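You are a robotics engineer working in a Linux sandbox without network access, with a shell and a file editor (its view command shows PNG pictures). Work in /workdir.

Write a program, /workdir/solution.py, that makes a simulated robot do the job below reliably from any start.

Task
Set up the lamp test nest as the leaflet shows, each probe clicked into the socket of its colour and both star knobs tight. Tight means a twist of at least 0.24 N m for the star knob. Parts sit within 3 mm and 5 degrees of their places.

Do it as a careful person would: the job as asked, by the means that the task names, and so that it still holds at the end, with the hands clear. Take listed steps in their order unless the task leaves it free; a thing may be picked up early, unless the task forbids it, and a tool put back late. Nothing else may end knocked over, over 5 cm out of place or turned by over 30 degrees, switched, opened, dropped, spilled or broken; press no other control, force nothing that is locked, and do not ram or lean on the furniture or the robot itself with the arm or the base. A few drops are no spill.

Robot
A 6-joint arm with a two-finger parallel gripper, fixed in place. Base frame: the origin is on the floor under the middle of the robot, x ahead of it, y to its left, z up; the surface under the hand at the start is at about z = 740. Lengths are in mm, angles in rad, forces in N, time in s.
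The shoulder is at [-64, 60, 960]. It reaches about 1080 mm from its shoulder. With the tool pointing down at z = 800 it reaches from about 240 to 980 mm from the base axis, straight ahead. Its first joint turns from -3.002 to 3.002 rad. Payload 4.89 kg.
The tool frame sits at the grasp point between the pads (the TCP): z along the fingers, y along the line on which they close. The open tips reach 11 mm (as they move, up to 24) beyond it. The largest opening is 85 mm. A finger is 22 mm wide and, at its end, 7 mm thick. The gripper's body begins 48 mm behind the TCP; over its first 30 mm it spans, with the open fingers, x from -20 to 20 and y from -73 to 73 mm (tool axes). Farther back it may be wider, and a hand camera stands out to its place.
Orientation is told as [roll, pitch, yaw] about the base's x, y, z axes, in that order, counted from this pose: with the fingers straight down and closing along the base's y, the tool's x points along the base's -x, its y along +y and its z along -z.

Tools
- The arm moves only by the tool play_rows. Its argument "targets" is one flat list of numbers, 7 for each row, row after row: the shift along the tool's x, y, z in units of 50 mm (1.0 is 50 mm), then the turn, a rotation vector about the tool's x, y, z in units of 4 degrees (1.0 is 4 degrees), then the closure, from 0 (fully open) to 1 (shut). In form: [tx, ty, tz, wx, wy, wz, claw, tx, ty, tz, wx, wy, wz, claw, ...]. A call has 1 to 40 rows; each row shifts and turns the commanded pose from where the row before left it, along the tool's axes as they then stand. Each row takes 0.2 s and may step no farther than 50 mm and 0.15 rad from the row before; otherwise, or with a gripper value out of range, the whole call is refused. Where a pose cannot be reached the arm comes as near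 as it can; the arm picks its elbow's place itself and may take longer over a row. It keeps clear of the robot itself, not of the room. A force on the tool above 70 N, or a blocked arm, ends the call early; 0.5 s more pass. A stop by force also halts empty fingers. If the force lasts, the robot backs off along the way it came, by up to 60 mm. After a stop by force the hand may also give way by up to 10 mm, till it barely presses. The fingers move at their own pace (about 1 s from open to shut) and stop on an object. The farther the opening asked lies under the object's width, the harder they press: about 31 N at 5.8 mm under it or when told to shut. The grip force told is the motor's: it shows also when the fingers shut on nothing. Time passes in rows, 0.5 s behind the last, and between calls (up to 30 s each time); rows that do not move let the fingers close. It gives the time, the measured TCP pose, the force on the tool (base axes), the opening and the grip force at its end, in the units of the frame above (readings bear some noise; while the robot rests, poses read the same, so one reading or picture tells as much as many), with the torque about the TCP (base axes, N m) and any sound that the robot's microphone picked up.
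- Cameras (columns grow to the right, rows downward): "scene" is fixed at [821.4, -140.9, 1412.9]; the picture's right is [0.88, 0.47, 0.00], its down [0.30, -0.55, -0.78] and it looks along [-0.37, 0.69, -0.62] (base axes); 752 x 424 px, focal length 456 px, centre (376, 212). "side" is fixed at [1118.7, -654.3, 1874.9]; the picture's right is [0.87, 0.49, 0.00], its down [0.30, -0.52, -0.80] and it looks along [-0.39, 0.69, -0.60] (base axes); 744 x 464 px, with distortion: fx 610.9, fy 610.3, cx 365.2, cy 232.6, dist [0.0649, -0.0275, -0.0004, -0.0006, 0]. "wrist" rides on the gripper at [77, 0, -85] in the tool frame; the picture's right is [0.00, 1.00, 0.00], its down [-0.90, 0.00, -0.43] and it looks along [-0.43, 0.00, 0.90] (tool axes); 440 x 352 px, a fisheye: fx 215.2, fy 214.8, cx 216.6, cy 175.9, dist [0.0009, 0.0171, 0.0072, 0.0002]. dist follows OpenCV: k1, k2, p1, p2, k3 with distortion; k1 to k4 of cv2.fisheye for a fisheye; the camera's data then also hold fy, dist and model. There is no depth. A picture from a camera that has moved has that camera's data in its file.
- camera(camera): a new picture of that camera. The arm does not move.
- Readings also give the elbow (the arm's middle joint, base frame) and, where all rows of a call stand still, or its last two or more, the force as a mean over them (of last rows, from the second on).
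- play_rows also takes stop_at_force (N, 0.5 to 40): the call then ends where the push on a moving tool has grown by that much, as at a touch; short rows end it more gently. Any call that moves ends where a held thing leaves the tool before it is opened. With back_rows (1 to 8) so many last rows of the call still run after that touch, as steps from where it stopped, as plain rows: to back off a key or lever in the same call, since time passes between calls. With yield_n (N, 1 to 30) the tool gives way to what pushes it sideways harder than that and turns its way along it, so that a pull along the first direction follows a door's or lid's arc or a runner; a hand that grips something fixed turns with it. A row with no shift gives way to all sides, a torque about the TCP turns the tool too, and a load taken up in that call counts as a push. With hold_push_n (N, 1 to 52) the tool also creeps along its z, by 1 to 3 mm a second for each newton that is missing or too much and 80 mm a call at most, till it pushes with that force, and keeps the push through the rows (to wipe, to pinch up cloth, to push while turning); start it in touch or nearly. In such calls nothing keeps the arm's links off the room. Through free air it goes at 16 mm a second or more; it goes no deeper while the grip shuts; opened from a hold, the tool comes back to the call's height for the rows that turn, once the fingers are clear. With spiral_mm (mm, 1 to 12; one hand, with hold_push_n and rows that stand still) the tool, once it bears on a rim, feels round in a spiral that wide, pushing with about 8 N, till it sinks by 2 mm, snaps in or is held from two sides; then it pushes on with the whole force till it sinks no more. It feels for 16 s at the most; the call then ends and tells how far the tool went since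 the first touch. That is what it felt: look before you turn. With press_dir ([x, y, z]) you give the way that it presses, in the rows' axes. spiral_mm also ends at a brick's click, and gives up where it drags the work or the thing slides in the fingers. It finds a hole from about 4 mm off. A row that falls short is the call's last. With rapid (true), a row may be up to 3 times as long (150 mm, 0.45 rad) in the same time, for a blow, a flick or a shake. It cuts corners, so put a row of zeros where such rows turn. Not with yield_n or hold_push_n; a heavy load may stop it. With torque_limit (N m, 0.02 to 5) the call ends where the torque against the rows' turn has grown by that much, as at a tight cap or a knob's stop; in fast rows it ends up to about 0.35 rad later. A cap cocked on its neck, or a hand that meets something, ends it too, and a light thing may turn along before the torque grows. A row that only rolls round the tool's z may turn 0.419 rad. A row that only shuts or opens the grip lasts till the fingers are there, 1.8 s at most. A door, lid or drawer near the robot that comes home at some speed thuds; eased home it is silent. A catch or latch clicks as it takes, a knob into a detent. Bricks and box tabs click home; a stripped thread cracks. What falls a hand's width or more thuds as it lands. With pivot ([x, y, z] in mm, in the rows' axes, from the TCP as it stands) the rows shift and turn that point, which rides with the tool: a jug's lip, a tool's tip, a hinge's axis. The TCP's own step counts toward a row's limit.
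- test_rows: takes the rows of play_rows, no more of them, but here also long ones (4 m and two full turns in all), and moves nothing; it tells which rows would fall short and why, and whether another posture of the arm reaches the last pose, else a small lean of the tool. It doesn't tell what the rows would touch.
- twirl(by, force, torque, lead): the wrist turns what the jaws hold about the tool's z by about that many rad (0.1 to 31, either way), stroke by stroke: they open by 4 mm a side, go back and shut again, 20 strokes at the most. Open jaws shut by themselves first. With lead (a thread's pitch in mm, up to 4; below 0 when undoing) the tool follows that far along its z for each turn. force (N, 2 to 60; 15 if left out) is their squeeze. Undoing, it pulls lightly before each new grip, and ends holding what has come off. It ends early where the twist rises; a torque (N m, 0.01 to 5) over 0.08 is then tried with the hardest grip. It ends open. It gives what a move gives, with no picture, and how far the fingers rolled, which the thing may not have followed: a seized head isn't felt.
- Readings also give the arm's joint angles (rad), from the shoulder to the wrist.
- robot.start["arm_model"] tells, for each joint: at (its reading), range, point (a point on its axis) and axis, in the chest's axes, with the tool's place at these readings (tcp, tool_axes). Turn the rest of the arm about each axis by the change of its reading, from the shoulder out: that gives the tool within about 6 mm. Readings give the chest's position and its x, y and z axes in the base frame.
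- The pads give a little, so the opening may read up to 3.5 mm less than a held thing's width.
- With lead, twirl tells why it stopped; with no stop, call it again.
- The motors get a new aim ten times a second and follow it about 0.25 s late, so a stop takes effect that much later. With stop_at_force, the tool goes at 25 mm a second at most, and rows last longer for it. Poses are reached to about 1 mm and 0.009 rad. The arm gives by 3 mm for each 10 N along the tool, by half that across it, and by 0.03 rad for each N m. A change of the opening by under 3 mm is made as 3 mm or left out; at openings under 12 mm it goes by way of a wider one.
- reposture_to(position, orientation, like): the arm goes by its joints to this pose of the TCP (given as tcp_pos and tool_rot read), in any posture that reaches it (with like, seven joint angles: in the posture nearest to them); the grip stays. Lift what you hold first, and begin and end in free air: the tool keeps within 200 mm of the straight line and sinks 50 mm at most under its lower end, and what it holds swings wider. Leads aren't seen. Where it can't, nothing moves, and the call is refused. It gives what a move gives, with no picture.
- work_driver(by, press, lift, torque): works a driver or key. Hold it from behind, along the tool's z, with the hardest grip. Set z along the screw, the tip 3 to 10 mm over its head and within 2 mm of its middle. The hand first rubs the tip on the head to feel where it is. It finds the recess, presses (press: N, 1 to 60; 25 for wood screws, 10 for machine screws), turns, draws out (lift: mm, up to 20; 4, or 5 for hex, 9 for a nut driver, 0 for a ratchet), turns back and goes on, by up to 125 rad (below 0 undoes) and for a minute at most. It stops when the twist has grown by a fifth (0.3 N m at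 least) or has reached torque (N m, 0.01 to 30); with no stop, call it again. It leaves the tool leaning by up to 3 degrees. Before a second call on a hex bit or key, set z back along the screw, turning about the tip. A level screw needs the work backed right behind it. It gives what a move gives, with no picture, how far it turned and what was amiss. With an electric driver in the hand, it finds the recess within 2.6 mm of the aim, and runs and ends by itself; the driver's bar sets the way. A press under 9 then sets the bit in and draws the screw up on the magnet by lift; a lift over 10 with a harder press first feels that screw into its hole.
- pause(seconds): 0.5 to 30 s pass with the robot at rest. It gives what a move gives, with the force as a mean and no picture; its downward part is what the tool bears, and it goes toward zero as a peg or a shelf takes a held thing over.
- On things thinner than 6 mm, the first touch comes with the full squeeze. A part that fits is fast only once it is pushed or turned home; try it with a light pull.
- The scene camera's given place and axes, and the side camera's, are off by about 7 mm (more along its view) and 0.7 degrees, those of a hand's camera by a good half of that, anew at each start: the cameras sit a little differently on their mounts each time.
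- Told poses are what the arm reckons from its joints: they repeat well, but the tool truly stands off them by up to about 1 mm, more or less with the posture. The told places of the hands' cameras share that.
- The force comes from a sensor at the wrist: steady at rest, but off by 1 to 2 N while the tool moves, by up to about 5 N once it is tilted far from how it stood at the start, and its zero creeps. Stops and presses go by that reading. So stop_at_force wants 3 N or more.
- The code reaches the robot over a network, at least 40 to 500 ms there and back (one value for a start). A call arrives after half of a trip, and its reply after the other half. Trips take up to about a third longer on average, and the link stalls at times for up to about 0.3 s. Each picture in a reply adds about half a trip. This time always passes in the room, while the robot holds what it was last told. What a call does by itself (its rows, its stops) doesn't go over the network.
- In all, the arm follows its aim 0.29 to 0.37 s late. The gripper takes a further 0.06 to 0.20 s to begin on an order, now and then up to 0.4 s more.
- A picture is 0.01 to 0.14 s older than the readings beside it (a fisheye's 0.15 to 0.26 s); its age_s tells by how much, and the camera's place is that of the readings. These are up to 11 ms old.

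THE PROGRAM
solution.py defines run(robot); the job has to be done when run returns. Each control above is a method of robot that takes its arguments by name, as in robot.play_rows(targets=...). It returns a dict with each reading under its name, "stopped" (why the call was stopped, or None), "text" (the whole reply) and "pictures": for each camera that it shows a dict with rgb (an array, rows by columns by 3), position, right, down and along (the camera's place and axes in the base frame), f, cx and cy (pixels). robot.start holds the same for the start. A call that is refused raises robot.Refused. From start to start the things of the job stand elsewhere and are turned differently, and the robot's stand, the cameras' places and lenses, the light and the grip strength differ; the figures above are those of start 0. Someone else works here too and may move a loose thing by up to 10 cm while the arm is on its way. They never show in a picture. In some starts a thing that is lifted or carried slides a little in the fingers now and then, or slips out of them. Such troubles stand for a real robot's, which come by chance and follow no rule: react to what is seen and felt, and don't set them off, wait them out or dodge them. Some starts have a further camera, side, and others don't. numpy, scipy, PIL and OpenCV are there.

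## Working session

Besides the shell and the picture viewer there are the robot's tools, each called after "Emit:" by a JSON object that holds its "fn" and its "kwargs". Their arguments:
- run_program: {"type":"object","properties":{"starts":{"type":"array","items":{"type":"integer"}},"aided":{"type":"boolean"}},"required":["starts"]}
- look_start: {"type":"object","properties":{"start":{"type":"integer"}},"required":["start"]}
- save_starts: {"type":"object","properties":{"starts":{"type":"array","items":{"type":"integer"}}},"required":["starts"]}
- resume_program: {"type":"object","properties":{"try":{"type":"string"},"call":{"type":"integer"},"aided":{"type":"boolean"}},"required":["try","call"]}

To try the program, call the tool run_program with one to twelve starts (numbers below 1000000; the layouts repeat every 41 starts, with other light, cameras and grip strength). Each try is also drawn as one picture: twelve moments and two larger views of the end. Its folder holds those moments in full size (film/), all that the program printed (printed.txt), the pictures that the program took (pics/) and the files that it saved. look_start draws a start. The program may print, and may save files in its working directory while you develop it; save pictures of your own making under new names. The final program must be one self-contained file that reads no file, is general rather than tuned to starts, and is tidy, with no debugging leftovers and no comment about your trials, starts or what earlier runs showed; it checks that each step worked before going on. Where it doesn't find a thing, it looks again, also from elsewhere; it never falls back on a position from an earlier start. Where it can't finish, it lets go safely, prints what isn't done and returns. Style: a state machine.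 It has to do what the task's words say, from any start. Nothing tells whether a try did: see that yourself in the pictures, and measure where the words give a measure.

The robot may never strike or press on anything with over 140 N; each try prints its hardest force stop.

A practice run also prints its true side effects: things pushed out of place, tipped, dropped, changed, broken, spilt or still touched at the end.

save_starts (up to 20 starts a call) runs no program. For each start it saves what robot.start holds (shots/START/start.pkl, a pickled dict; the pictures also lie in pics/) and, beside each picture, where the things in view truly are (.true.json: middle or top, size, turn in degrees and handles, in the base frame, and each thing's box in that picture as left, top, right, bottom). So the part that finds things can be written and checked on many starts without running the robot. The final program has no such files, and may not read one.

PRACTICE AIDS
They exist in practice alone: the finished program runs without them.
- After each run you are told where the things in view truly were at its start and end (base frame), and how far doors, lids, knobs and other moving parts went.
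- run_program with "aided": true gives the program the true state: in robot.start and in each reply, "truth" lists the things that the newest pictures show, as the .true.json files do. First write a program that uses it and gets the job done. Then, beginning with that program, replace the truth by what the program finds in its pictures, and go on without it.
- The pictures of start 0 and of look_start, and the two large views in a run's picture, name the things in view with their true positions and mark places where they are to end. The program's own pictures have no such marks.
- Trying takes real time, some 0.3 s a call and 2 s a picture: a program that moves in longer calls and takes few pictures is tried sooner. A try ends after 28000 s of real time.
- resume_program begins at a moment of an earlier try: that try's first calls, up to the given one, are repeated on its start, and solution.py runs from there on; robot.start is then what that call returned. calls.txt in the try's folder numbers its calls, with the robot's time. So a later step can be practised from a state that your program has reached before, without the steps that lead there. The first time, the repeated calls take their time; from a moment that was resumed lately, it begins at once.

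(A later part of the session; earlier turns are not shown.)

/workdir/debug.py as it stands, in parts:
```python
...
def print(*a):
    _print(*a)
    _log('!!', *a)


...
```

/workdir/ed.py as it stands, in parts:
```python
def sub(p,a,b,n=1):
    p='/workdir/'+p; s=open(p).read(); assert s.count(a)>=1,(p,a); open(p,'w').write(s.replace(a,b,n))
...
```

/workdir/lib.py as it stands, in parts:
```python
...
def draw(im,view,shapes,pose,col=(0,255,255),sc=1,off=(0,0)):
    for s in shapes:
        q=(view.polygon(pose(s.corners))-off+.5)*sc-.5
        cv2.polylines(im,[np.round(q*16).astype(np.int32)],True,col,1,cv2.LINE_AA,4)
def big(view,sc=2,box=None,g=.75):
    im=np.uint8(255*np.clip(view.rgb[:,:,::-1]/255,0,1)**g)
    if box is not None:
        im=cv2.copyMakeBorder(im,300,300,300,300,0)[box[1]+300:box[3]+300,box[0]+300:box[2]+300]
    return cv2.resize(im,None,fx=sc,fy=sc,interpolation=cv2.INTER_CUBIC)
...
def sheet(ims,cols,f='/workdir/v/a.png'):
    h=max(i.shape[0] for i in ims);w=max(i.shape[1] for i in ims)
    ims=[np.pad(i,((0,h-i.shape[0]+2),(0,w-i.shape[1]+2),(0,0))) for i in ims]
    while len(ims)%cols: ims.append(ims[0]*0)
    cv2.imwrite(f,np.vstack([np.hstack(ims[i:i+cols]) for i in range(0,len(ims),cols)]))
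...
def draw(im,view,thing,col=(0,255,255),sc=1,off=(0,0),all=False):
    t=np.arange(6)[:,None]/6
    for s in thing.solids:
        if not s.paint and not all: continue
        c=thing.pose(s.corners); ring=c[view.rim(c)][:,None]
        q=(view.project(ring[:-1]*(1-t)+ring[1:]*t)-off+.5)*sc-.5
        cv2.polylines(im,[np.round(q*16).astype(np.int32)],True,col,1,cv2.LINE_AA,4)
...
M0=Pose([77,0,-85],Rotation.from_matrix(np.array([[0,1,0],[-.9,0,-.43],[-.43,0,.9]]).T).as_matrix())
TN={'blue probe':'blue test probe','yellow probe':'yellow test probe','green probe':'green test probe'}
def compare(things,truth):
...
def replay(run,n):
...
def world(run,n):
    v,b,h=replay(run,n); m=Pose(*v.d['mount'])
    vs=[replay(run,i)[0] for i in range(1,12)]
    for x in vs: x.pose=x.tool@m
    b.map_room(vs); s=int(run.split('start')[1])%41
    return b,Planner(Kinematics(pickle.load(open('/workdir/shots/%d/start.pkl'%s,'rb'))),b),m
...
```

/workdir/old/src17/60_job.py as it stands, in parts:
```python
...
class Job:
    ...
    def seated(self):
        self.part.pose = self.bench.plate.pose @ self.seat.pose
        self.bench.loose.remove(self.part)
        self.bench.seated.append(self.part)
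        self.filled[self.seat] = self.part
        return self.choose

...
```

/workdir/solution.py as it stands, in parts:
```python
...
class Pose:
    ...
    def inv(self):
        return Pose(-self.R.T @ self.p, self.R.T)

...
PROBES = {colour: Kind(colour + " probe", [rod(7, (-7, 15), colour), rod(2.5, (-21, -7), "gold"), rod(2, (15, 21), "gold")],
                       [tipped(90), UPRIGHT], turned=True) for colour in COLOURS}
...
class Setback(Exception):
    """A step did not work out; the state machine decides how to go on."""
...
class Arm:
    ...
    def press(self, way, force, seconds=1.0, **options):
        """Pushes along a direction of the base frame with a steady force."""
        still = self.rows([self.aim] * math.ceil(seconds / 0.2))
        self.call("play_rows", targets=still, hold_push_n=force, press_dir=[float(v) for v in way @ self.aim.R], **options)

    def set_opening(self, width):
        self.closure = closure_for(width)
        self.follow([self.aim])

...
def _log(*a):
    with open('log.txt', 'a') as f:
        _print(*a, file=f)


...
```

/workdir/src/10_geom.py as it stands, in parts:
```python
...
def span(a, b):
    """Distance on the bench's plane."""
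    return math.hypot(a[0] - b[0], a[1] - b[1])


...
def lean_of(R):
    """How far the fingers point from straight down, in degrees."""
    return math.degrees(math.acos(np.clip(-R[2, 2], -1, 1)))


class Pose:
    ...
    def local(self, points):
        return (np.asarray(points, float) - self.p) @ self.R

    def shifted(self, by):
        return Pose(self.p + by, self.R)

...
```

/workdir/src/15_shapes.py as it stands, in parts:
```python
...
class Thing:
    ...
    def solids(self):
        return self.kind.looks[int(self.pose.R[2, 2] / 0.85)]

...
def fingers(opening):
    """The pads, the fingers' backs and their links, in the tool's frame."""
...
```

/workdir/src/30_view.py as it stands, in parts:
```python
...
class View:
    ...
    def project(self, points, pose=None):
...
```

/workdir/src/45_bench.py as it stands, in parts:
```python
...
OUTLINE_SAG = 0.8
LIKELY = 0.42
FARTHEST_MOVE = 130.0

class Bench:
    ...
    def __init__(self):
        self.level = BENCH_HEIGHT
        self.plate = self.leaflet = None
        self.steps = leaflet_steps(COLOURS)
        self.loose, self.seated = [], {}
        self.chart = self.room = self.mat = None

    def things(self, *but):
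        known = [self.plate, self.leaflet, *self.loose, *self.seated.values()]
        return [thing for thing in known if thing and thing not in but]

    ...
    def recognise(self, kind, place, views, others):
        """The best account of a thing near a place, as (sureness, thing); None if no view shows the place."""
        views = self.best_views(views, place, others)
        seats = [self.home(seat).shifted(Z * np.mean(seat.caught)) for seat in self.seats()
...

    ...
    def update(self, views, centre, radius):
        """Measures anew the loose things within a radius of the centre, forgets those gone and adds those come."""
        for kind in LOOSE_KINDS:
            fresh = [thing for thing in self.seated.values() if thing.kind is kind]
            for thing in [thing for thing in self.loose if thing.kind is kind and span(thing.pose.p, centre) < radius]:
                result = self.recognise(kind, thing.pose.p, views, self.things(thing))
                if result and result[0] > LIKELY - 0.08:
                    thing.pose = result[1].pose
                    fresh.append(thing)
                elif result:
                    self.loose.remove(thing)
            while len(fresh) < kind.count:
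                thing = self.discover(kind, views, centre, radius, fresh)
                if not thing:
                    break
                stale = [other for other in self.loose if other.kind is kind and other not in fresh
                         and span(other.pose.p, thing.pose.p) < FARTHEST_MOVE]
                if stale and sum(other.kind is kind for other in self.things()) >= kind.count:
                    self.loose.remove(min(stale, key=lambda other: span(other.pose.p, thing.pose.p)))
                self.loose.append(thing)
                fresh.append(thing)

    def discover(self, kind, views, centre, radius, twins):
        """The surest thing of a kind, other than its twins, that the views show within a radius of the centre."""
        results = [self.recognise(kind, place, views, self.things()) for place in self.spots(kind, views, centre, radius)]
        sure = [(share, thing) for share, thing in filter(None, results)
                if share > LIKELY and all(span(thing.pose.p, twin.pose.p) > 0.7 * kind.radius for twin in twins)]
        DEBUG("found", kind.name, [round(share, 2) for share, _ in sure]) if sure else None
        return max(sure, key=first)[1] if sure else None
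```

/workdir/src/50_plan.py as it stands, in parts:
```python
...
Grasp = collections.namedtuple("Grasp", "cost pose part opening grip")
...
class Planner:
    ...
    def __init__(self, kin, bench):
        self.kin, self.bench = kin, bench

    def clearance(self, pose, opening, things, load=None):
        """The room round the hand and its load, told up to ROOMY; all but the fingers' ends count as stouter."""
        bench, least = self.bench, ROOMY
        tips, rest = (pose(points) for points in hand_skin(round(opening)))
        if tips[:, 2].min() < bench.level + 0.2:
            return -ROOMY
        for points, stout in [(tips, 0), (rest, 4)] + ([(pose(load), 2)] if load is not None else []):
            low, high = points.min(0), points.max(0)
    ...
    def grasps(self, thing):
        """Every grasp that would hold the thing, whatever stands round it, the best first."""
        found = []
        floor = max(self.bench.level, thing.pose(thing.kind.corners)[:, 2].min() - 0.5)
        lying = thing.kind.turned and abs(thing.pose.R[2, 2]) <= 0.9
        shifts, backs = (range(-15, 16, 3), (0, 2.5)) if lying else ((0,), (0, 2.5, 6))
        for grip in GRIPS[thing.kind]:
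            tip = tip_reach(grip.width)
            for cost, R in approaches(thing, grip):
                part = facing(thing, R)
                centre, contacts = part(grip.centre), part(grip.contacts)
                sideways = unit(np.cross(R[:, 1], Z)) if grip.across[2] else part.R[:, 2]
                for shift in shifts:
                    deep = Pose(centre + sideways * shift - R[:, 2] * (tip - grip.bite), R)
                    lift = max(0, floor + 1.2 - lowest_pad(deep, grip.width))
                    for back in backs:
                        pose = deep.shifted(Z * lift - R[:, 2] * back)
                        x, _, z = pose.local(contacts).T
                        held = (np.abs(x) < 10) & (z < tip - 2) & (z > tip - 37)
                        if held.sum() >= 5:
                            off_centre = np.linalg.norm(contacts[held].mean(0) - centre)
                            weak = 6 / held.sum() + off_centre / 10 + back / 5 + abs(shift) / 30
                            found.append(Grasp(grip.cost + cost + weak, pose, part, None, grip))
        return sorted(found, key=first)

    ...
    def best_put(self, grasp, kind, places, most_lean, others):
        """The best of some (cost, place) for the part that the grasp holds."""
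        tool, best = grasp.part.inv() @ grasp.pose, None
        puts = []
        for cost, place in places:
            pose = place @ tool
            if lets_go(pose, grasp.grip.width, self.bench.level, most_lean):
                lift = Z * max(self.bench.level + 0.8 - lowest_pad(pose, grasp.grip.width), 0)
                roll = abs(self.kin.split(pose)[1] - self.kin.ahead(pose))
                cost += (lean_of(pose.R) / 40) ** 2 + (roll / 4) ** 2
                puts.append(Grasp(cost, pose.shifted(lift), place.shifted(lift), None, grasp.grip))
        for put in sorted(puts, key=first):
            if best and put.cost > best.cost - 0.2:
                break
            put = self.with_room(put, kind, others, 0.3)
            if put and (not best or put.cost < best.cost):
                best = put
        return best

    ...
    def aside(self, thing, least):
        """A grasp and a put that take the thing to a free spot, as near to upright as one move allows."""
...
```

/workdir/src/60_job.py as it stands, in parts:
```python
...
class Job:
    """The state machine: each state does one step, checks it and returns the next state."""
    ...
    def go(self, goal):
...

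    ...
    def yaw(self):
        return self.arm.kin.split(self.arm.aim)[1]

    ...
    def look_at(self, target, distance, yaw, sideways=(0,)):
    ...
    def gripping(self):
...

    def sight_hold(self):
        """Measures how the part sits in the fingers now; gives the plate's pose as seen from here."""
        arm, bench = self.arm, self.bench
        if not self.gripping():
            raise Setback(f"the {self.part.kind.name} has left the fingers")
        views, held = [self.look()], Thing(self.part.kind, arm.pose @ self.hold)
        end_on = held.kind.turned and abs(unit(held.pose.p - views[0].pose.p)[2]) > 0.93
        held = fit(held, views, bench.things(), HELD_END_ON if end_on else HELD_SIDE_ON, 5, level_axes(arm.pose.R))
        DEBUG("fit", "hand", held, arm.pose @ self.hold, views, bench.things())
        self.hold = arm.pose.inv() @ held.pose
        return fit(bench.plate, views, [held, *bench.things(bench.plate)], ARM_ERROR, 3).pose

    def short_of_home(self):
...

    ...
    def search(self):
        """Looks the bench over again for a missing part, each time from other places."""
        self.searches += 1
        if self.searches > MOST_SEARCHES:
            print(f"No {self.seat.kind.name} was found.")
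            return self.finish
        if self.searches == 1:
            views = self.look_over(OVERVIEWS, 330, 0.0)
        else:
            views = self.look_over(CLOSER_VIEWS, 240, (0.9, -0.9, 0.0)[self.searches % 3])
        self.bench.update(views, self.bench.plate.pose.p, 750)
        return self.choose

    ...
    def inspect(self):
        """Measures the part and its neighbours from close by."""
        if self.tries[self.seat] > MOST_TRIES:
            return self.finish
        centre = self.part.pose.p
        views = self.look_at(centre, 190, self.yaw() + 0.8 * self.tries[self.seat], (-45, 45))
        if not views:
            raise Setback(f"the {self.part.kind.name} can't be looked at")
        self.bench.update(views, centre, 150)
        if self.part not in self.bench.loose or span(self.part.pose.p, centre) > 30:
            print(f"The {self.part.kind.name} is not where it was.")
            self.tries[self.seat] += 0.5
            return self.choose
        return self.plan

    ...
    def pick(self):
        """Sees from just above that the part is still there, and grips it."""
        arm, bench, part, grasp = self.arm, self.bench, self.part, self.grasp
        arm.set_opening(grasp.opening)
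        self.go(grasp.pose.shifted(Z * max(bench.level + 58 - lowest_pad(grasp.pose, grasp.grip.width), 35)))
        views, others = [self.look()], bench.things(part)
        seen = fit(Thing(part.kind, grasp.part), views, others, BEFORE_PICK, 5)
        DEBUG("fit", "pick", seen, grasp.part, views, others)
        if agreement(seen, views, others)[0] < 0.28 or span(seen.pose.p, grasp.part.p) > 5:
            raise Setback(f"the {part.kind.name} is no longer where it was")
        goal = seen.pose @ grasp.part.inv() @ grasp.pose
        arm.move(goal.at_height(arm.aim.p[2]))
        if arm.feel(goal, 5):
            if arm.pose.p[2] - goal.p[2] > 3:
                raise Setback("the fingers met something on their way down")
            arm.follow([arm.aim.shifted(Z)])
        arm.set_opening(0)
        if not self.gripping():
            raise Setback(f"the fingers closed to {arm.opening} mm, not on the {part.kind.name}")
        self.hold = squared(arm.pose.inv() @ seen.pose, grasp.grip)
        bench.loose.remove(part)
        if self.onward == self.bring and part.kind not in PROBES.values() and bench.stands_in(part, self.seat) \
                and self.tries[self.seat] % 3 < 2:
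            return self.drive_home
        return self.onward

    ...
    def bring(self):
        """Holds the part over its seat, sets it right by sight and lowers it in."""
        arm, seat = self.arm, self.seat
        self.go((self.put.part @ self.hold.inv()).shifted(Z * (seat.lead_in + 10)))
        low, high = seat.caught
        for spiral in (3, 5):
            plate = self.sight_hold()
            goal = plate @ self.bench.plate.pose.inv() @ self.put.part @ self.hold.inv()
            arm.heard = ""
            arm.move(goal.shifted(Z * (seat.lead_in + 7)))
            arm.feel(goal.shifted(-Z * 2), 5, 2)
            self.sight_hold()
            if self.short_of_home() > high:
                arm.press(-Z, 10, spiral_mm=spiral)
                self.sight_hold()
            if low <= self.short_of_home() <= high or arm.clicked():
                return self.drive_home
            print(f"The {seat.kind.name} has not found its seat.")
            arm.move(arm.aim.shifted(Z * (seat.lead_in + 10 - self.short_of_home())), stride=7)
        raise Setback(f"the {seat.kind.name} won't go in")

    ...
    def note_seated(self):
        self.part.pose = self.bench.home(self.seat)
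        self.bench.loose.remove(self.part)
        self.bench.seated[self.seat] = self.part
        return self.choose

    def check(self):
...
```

```bash
cd /workdir && export OMP_NUM_THREADS=1 OPENBLAS_NUM_THREADS=1 && sed -n 327,350p runs/023_start1085/log.txt | grep -v rated | cut -c1-230; cat > q1.py <<'E'
from lib import *
run='023_start1085'
ims=[]
for n in (51,52,53):
    v,b,h=replay(run,n)
    t=[t for t in b.loose if t.kind.name=='blue probe'][0]
    c=v.project(t.pose.p)[0].astype(int)
    box_=[c[0]-75,c[1]-75,c[0]+75,c[1]+75]
    im=big(v,3,box_)
    for x in b.things(): draw(im,v,x,(0,255,255),3,box_[:2],True)
    ims.append(im)
    print(compare(b.loose,v.truth))
    print([(x['name'],x['centre'],x['tilt']) for x in v.truth if span(x['centre'],t.pose.p)<90])
sheet(ims,3)
E
python3 q1.py
```

```text
INSPECT blue probe t=768 cpu=119 wall=631 
PLAN blue probe t=774 cpu=120 wall=635 
PICK blue probe t=774 cpu=122 wall=639 at [400.6 471.1 747.2] tilt 90 | grasp c2.1 lean 7 o19 w14 | put c0.0 lean 0 o28 lay_aside
   fit pick blue probe #83 d=[-0.3  0.3 -0. ] rot=[0.  0.  1.1] agree 0.68 vis 0.88
LAY_ASIDE blue probe t=788 cpu=122 wall=645 
     r 796.2 [179.2, 446.6, 767.8] F [-0.7, -0.2, 1.0] M [0.0, -0.09, 0.02] o 13.5 35.8 stopped in row 10: the force on the tool changed by as much as was ask {}
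INSPECT blue probe t=801 cpu=122 wall=652 
PLAN blue probe t=806 cpu=125 wall=657 
PICK blue probe t=806 cpu=126 wall=658 at [175.9 445.2 747.1] tilt 90 | grasp c2.1 lean 55 o28 w14 | put c1.4 lean 35 o28 bring
   fit pick blue probe #86 d=[ 0.3  0.2 -0. ] rot=[ 0.  -0.   0.6] agree 0.81 vis 0.89
BRING blue probe t=822 cpu=126 wall=664 
   fit hand blue probe #87 d=[ 0.1 -0.1  0.5] rot=[-0.5  0.5 -0. ] agree 0.63 vis 0.89
     r 830.6 [509.9, 494.5, 807.7] F [0.1, -0.7, 0.4] M [-0.24, -0.03, -0.08] o 13.5 36.1 stopped in row 7: the force on the tool changed by as much as was aske {}
   fit hand blue probe #88 d=[ 0.2 -0.1 -0.2] rot=[-1.3  1.7  0. ] agree 0.53 vis 0.83
   short 12.7
     r 834.4 [509.4, 493.3, 799.7] F [0.4, 1.0, 0.5] M [-0.21, -0.06, -0.09] o 13.5 35.7 stopped in row 5: it sank and bears again, or is held from two sides;  {'the tool went since the first touch': [-0.5, -0.9, -5.7]}
['probe rack ?', 'post rack ?', 'nest jaw ?', 'nest jaw ?', 'star knob ?', 'star knob ?', 'rest post ?', 'rest post ?', 'blue probe ?', 'green probe ?']
[]
['probe rack ?', 'post rack ?', 'nest jaw ?', 'nest jaw ?', 'star knob ?', 'star knob ?', 'rest post ?', 'rest post ?', 'blue probe ?', 'green probe ?']
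[]
['probe rack ?', 'post rack ?', 'nest jaw ?', 'nest jaw ?', 'star knob ?', 'star knob ?', 'rest post ?', 'rest post ?', 'blue probe ?', 'green probe ?']
[]
```

View /workdir/v/a.png

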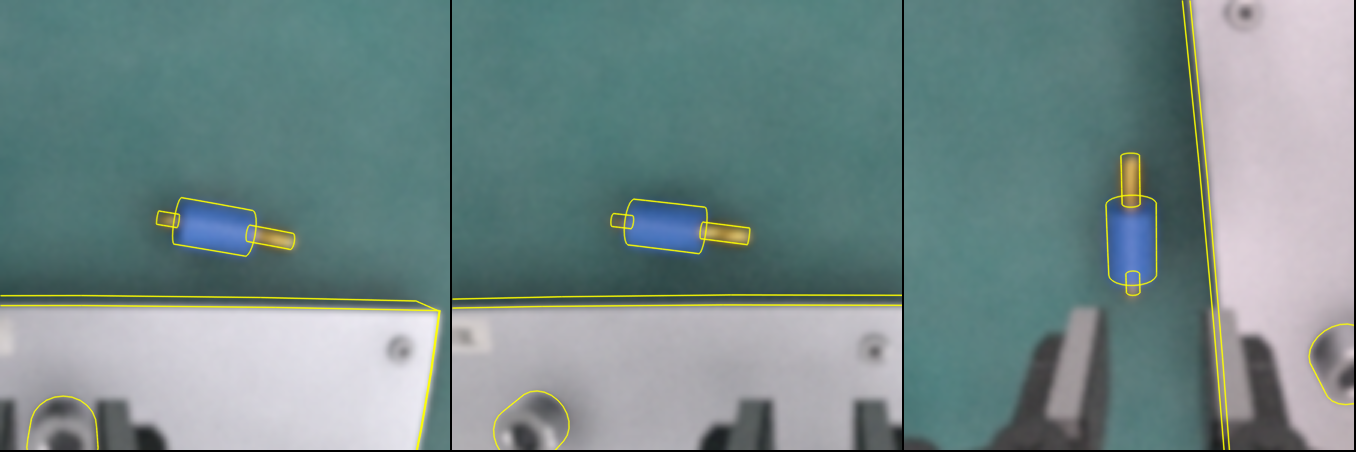

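```bash
cd /workdir && export OMP_NUM_THREADS=1 OPENBLAS_NUM_THREADS=1 && cat > q1.py <<'E'
from lib import *
run='023_start1085'
b,pl,m=world(run,53)
t=[t for t in b.loose if t.kind.name=='blue probe'][0]
print(b.plate.pose.local(t.pose.p), b.plate.pose.R.T@t.pose.R[:,2])
g,p=pl.aside(t,0.8)
print(g.cost,g.opening,g.pose.p,lean_of(g.pose.R),b.plate.pose.R.T@g.pose.R)
for up in (0,2,4,6,8,10,14):
    print(up,pl.clearance(g.pose.shifted(Z*up),g.opening,b.things(t)))
for s in fingers(19).solids[:4]:
    print(b.plate.pose.local(g.pose(s.corners)).round(1).tolist())
E
python3 q1.py
```

```text
[-100.44  -82.9    -9.12] [ 0.99 -0.11  0.  ]
2.078480012992401 19.0 [401.83 467.84 767.84] 6.999997803966028 [[-0.99  0.11  0.02]
 [ 0.11  0.99  0.12]
 [-0.    0.12 -0.99]]
0 2.4101485720468663
2 2.663578417877126
4 2.659618626484061
6 2.655658835090996
8 2.472022589814797
10 2.4477392523048707
14 3.3279534472521703
[[-86.4, -92.5, -13.8], [-87.2, -99.9, -14.7], [-87.0, -97.2, 24.9], [-87.8, -104.6, 24.0], [-108.3, -90.1, -13.9], [-109.1, -97.5, -14.8], [-108.9, -94.7, 24.9], [-109.7, -102.1, 24.0]]
[[-84.3, -73.8, -11.5], [-83.5, -66.4, -10.6], [-84.9, -78.4, 27.2], [-84.1, -71.0, 28.1], [-106.2, -71.3, -11.6], [-105.4, -63.9, -10.7], [-106.8, -76.0, 27.1], [-106.0, -68.6, 28.0]]
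[[-90.3, -100.3, -4.7], [-91.1, -107.7, -1.6], [-91.7, -111.7, 24.1], [-90.8, -103.8, 25.1], [-106.2, -98.5, -4.8], [-107.0, -105.9, -1.6], [-107.6, -110.0, 24.1], [-106.7, -102.1, 25.0]]
[[-86.7, -67.7, -0.8], [-86.0, -61.3, 4.0], [-86.3, -63.4, 30.0], [-87.2, -71.3, 29.0], [-102.6, -65.9, -0.8], [-101.9, -59.5, 4.0], [-102.2, -61.6, 29.9], [-103.1, -69.5, 29.0]]
```

```bash
cd /workdir && sed -n 205,262p runs/023_start1073/log.txt | grep -v rated | cut -c1-260; echo; sed -n 275,305p runs/023_start1074/log.txt | grep -v rated | cut -c1-260
```

```text
PLAN blue probe t=434 cpu=75 wall=391 
PICK blue probe t=434 cpu=76 wall=393 at [559.6 770.8 747.3] tilt 90 | grasp c0.6 lean 12 o28 w14 | put c0.6 lean 12 o28 lay_aside
   fit pick blue probe #52 d=[-0.   0.6 -0. ] rot=[-0.   0.  -1.3] agree 0.80 vis 0.86
LAY_ASIDE blue probe t=450 cpu=76 wall=400 
     r 460.2 [290.2, 480.6, 767.6] F [-0.2, 0.3, 0.8] M [-0.01, -0.04, 0.06] o 14.0 35.9 stopped in row 10: the force on the tool changed by as much as was ask {}
INSPECT blue probe t=466 cpu=76 wall=408 
PLAN blue probe t=471 cpu=77 wall=412 
PICK blue probe t=471 cpu=78 wall=415 at [283.5 479.1 747.2] tilt 90 | grasp c2.1 lean 55 o28 w14 | put c1.4 lean 35 o28 bring
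   fit pick blue probe #55 d=[ 0.8  0.8 -0. ] rot=[-0.  -0.   1.3] agree 0.74 vis 0.89
BRING blue probe t=491 cpu=78 wall=423 
   fit hand blue probe #56 d=[-0.2  0.6  0.3] rot=[-0.2  0.3  0. ] agree 0.64 vis 0.89
     r 500.8 [617.2, 530.0, 809.5] F [-0.8, 1.3, 1.4] M [-0.22, 0.02, -0.17] o 13.6 35.9 stopped in row 7: the force on the tool changed by as much as was aske {}
   fit hand blue probe #57 d=[ 0.1 -0.  -0.2] rot=[-1.3  2.   0. ] agree 0.55 vis 0.89
   short 13.7
     r 518.9 [615.0, 527.5, 803.6] F [-4.7, 0.0, 9.4] M [-0.22, -0.01, -0.23] o 13.6 36.4  {'the tool went since the first touch': [-2.5, -2.1, -2.8]}
   fit hand blue probe #58 d=[-0.1  0.3  1.4] rot=[ 0.4 -0.2  0. ] agree 0.60 vis 0.64
   short 10.0
!! The blue probe has not found its seat.
   fit hand blue probe #59 d=[ 0.1  0.2 -0.1] rot=[ 0.4 -0.8  0. ] agree 0.70 vis 0.73
     r 524.9 [618.3, 528.2, 808.6] F [-0.1, 2.4, 2.0] M [-0.23, 0.02, -0.21] o 13.6 36.0 stopped in row 7: the force on the tool changed by as much as was aske {}
   fit hand blue probe #60 d=[ 0.1  0.1 -0. ] rot=[-0.  -0.4  0. ] agree 0.67 vis 0.71
   short 14.5
     r 533.2 [615.4, 529.2, 803.2] F [-0.4, 2.1, 1.5] M [-0.2, 0.05, -0.21] o 13.6 35.7 stopped in row 5: it sank and bears again, or is held from two sides;  {'the tool went since the first touch': [-2.9, 0.7, -5.5]}
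   fit hand blue probe #61 d=[0.  0.1 0.2] rot=[-0.4  0.8  0. ] agree 0.62 vis 0.61
   short 9.8
!! The blue probe has not found its seat.
!! Setback in bring: the blue probe won't go in
RECOVER blue probe t=536 cpu=79 wall=456 
LAY_ASIDE blue probe t=539 cpu=79 wall=458 
     r 547.0 [297.8, 487.9, 766.6] F [1.7, -1.5, 1.4] M [0.09, 0.19, -0.15] o 13.6 36.0 stopped in row 10: the force on the tool changed by as much as was ask {}
INSPECT blue probe t=552 cpu=79 wall=466 
PLAN blue probe t=561 cpu=80 wall=472 
PICK blue probe t=561 cpu=81 wall=475 at [283.7 480.4 747.1] tilt 90 | grasp c2.1 lean 55 o28 w14 | put c1.4 lean 35 o28 bring
   fit pick blue probe #64 d=[ 1.   0.4 -0. ] rot=[ 0.  -0.   0.4] agree 0.77 vis 0.90
BRING blue probe t=577 cpu=81 wall=481 
   fit hand blue probe #65 d=[-0.5  1.  -0.1] rot=[0.1 0.4 0. ] agree 0.76 vis 0.73
     r 586.3 [618.4, 529.5, 808.4] F [0.0, 1.8, 1.0] M [-0.2, 0.07, -0.16] o 13.6 35.7 stopped in row 8: the force on the tool changed by as much as was aske {}
   fit hand blue probe #66 d=[ 0.1  0.  -0.2] rot=[-1.2  1.8  0. ] agree 0.72 vis 0.66
   short 12.2
     r 595.0 [618.4, 529.0, 805.1] F [-3.2, 1.5, 1.2] M [-0.22, 0.05, -0.19] o 14.0 35.9 stopped in row 5: it sank and bears again, or is held from two sides;  {'the tool went since the first touch': [0.1, -0.7, -1.8]}
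   fit hand blue probe #67 d=[0.  0.1 0.6] rot=[-0.8  1.4  0. ] agree 0.71 vis 0.62
   short 9.8
!! The blue probe has not found its seat.
   fit hand blue probe #68 d=[ 0.2 -0.1  0. ] rot=[ 0.4 -0.5  0. ] agree 0.75 vis 0.73
     r 600.9 [618.3, 529.2, 808.5] F [-0.4, 1.7, 1.3] M [-0.2, 0.09, -0.19] o 14.0 35.7 stopped in row 6: the force on the tool changed by as much as was aske {}
   fit hand blue probe #69 d=[ 0.1 -0.  -0. ] rot=[0.  0.1 0. ] agree 0.65 vis 0.73
   short 13.9
     r 605.4 [616.8, 528.4, 801.1] F [-0.2, 2.7, 1.9] M [-0.21, 0.01, -0.22] o 14.0 35.2 stopped in row 5: it sank and bears again, or is held from two sides;  {'the tool went since the first touch': [-1.4, -0.6, -7.4]}
   fit hand blue probe #70 d=[-0.1  0.2  0. ] rot=[0.  0.2 0. ] agree 0.64 vis 0.57
   short 6.8
DRIVE_HOME blue probe t=605 cpu=82 wall=503 
     r 607.7 [616.6, 528.3, 800.9] F [-1.6, 1.7, 10.6] M [-0.2, -0.09, -0.23] o 14.0 35.8  {}
   short 6.8

PLAN green probe t=565 cpu=94 wall=517 
PICK green probe t=565 cpu=95 wall=519 at [419.  605.2 747. ] tilt 90 | grasp c2.6 lean 45 o28 w14 | put c1.3 lean 45 o23 bring
   fit pick green probe #70 d=[-0.3 -0.8 -0. ] rot=[-0.  -0.  -0.3] agree 0.77 vis 0.94
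   truth pick green probe true-expected [ 0.2  0.1 -0. ] true-fit [-0.7 -0.   0. ] tilt 90 fit 90.0 exp 90.0 yaw 59.0 fit 55.9
BRING green probe t=583 cpu=95 wall=527 
   fit hand green probe #71 d=[-0.1  0.4  0.5] rot=[-1.3  1.5  0.1] agree 0.74 vis 0.93
   truth hand green probe true-expected [ 0.3 -0.1  0.8] true-fit [ 0.2 -0.5  0.3] tilt 1 fit 2.0 exp 0.4 yaw -135.0 fit 44.8
     r 594.5 [594.5, 334.0, 806.4] F [0.3, 0.0, 0.7] M [0.11, -0.03, -0.04] o 14.1 38.1 stopped in row 8: the force on the tool changed by as much as was aske {}
   fit hand green probe #72 d=[ 0.1  0.1 -0.1] rot=[ 0.4 -0.5  0.1] agree 0.73 vis 0.84
   truth hand green probe true-expected [0.5 0.  0.2] true-fit [ 0.4 -0.   0.3] tilt 2 fit 0.7 exp 0.3 yaw -135.0 fit 44.9
   short 10.8
   fit hand green probe #73 d=[-0.   0.2  3. ] rot=[-1.7  0.9  0. ] agree 0.69 vis 0.60
   truth hand green probe true-expected [ 0.1 -0.3  3.1] true-fit [ 0.  -0.4  0.1] tilt 1 fit 0.6 exp 1.5 yaw -127.0 fit 43.2
   short 10.1
!! The green probe has not found its seat.
   fit hand green probe #74 d=[ 0.1 -0.  -0.3] rot=[-2.7  2.4  0.1] agree 0.76 vis 0.76
   truth hand green probe true-expected [ 0.3 -0.5  0.2] true-fit [ 0.3 -0.4  0.5] tilt 1 fit 4.1 exp 0.5 yaw -127.0 fit 43.1
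     r 618.3 [593.9, 333.4, 801.1] F [0.2, -0.2, 0.4] M [0.16, 0.0, 0.03] o 13.4 37.8 stopped in row 9: the force on the tool changed by as much as was aske {}
   fit hand green probe #75 d=[ 0.1  0.  -0.1] rot=[-1.6  1.3  0. ] agree 0.65 vis 0.66
   truth hand green probe true-expected [-0.9 -1.   0.1] true-fit [-0.9 -0.9  0.1] tilt 3 fit 2.1 exp 0.1 yaw -126.0 fit 44.9
   short 10.0
   fit hand green probe #76 d=[ 0.1 -0.   3.1] rot=[-0.8  0.8  0. ] agree 0.53 vis 0.65
   truth hand green probe true-expected [-1.5 -0.1  2.7] true-fit [-1.5 -0.  -0.5] tilt 10 fit 3.2 exp 2.3 yaw -125.0 fit 43.0
   short 9.6
!! The green probe has not found its seat.
!! Setback in bring: the green probe won't go in
RECOVER green probe t=638 cpu=96 wall=568 
LAY_ASIDE green probe t=641 cpu=96 wall=570 
     r 650.0 [391.5, 282.0, 768.9] F [0.8, -0.9, 2.1] M [0.13, -0.13, -0.01] o 13.4 37.8 stopped in row 10: the force on the tool changed by as much as was ask {}
```

```bash
cd /workdir && cat ed.py && cat e4.py && cat build.py
```

```text
def sub(p,a,b,n=1):
    p='/workdir/'+p; s=open(p).read(); assert s.count(a)>=1,(p,a); open(p,'w').write(s.replace(a,b,n))
def between(p,a,b,new):
    p='/workdir/'+p; s=open(p).read(); i=s.index(a); j=s.index(b,i) if b else len(s); open(p,'w').write(s[:i]+new+s[j:])


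def scramble(j, chains):
    """Development only: lays parts down in their rare poses."""
    global resting_order
    normal = resting_order
    todo = [([t for t in j.bench.loose if t.kind is kind] + [None] * 2)[index] for kind, index, rests in chains]
    for part, (kind, index, rests) in zip(todo, chains):
        if part is None: continue
        j.part = part; j.seat = next(s for s in j.bench.seats() if s.kind is kind)
        try:
            for rest in rests:
                j.tries.clear()
                if j.inspect() != j.plan: break
                resting_order = lambda k: [rest]
                pair = j.planner.aside(j.part, 0.8)
                resting_order = normal
                if not pair: _log('!! no pair', kind.name); break
                (j.grasp, j.put), j.onward = pair, j.lay_aside
                DEBUG('state', 'pick', j)
                j.pick(); j.lay_aside()
        except Setback as e:
            resting_order = normal
            _log('!! scramble', e); j.recover()
    j.tries.clear(); j.asides.clear()


def run(robot):
    j = Job(robot); j.find_plate(); j.survey()
    k = int(robot.start["tcp_pos"][0] * 10) % 2
    scramble(j, [(KNOB, 0, [KNOB.rests[1 + k]]), (KNOB, 1, [KNOB.rests[2], KNOB.rests[3]]), (POST, 0, [POST.rests[1], POST.rests[2]]),
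                 (JAW, 0, [JAW.rests[2 + k]]), (JAW, 1, [JAW.rest(tipped(-100)) if k else JAW.rests[1]])])
    _log('!! scrambled', [(t.kind.name, round(t.pose.R[2, 2], 1)) for t in j.bench.loose])
    j.bench.loose = []
    j.find_plate = j.survey
    j.run()
import glob,sys
s='\n\n'.join(open(f).read() for f in sorted(glob.glob('/workdir/src/*.py')))
if 'final' in sys.argv: s=''.join(l for l in s.splitlines(True) if 'DEBUG(' not in l)
else: s+=open('/workdir/debug.py').read()
open('/workdir/solution.py','w').write(s); compile(s,'s','exec'); print(len(s.splitlines()),'lines')
```

```bash
cd /workdir && python3 - <<'E'
from ed import sub
sub('src/50_plan.py','''        self.kin, self.bench = kin, bench

''','''        self.kin, self.bench = kin, bench
        self.failed = []

    def shunned(self, pose):
        """The extra cost of a pose of the hand that is like some that have failed."""
        return 1.5 * sum(np.linalg.norm(pose.p - old.p) < 14 and abs(old.R[:, 1] @ pose.R[:, 1]) > 0.9
                         and old.R[:, 2] @ pose.R[:, 2] > 0.95 for old in self.failed)

''')
sub('src/50_plan.py','''Grasp(grip.cost + cost + weak, pose, part, None, grip))''','''Grasp(grip.cost + cost + weak + self.shunned(pose), pose, part, None, grip))''')
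sub('src/50_plan.py','''(roll / 4) ** 2
''','''(roll / 4) ** 2 + self.shunned(pose)
''')
sub('src/60_job.py','''            if arm.pose.p[2] - goal.p[2] > 3:
                raise''','''            if arm.pose.p[2] - goal.p[2] > 3:
                self.planner.failed.append(goal)
                raise''')
sub('src/60_job.py','''        if not self.gripping():
            raise Setback(f"the fingers closed''','''        if not self.gripping():
            self.planner.failed.append(goal)
            raise Setback(f"the fingers closed''')
sub('src/60_job.py','''            if self.short_of_home() > high:
                arm.press(-Z, 10, spiral_mm=spiral)
                self.sight_hold()
''','''            if self.short_of_home() > high:
                arm.press(-Z, 10, spiral_mm=spiral)
                self.sight_hold()
            if high < self.short_of_home() < seat.lead_in - 2.5:
                arm.press(-Z, 10, 2.0, yield_n=1)
                self.sight_hold()
''')
sub('src/60_job.py','''        raise Setback(f"the {seat.kind.name} won't go in")''','''        self.planner.failed.append(self.put.pose)
        raise Setback(f"the {seat.kind.name} won't go in")''')
sub('src/60_job.py','''        centre = self.part.pose.p
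        views = self.look_at(centre, 190, self.yaw() + 0.8 * self.tries[self.seat], (-45, 45))
        if not views:
            raise Setback(f"the {self.part.kind.name} can't be looked at")
        self.bench.update(views, centre, 150)
        if self.part not in self.bench.loose or span(self.part.pose.p, centre) > 30:
            print(f"The {self.part.kind.name} is not where it was.")
''','''        bench, part, centre = self.bench, self.part, self.part.pose.p
        views = self.look_at(centre, 190, self.yaw() + 0.8 * self.tries[self.seat], (-45, 45))
        if not views:
            raise Setback(f"the {part.kind.name} can't be looked at")
        account = bench.recognise(part.kind, centre, views, bench.things(part))
        if not account or 0.1 < account[0] < DOUBTFUL:
            views += self.look_at(centre, 190, self.yaw() + 1.4, (-45, 45))
        bench.update(views, centre, 150)
        if part not in bench.loose or span(part.pose.p, centre) > 30:
            print(f"The {part.kind.name} is not where it was.")
''')
sub('src/60_job.py','''        """Measures the part and its neighbours from close by."""''','''        """Measures the part and its neighbours from close by, from a second side if it shows poorly."""''')
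sub('src/60_job.py','''        self.bench.update(views, self.bench.plate.pose.p, 750)
        return self.choose''','''        self.bench.likely = min(self.bench.likely, LIKELY - 0.04 * (self.searches - 1))
        self.bench.update(views, self.bench.plate.pose.p, 750)
        return self.choose''')
sub('src/60_job.py','''        self.bench.seated[self.seat] = self.part
''','''        self.bench.seated[self.seat] = self.part
        self.bench.likely = LIKELY
''')
sub('src/60_job.py','''        """Looks the bench over again for a missing part, each time from other places."""''','''        """Looks the bench over again for a missing part, each time from other places and content with less."""''')
sub('src/45_bench.py','''LIKELY = 0.42
''','''DOUBTFUL = 0.52
LIKELY = 0.42
''')
sub('src/45_bench.py','''        self.chart = self.room = self.mat = None
''','''        self.chart = self.room = self.mat = None
        self.likely = LIKELY
''')
sub('src/45_bench.py','result[0] > LIKELY - 0.08','result[0] > self.likely - 0.08')
sub('src/45_bench.py','if share > LIKELY and','if share > self.likely and')
E
cat > e5.py <<'E'


def run(robot):
    """Development only: lets parts fall over the plate on their way to the seat."""
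    j = Job(robot)
    dice = np.random.default_rng(int(robot.start["tcp_pos"][0] * 10))
    normal, done = j.bring, collections.Counter()

    def bring():
        kind = j.part.kind
        if done[kind] < (1 if kind in PROBES.values() else 2) and dice.random() < 0.55:
            done[kind] += 1
            goal = (j.put.part @ j.hold.inv()).shifted(Z * (j.seat.lead_in + dice.uniform(35, 60)) + np.r_[dice.normal(size=2) * 16, 0])
            j.go(goal)
            j.arm.set_opening(j.grasp.grip.width + 14)
            _log('!! let fall', kind.name)
            j.arm.closure = 1
            raise Setback('dropped on purpose')
        return normal()

    j.bring = bring
    j.run()
E
python3 build.py && cat e5.py >> solution.py
```

```text
1864 lines
```

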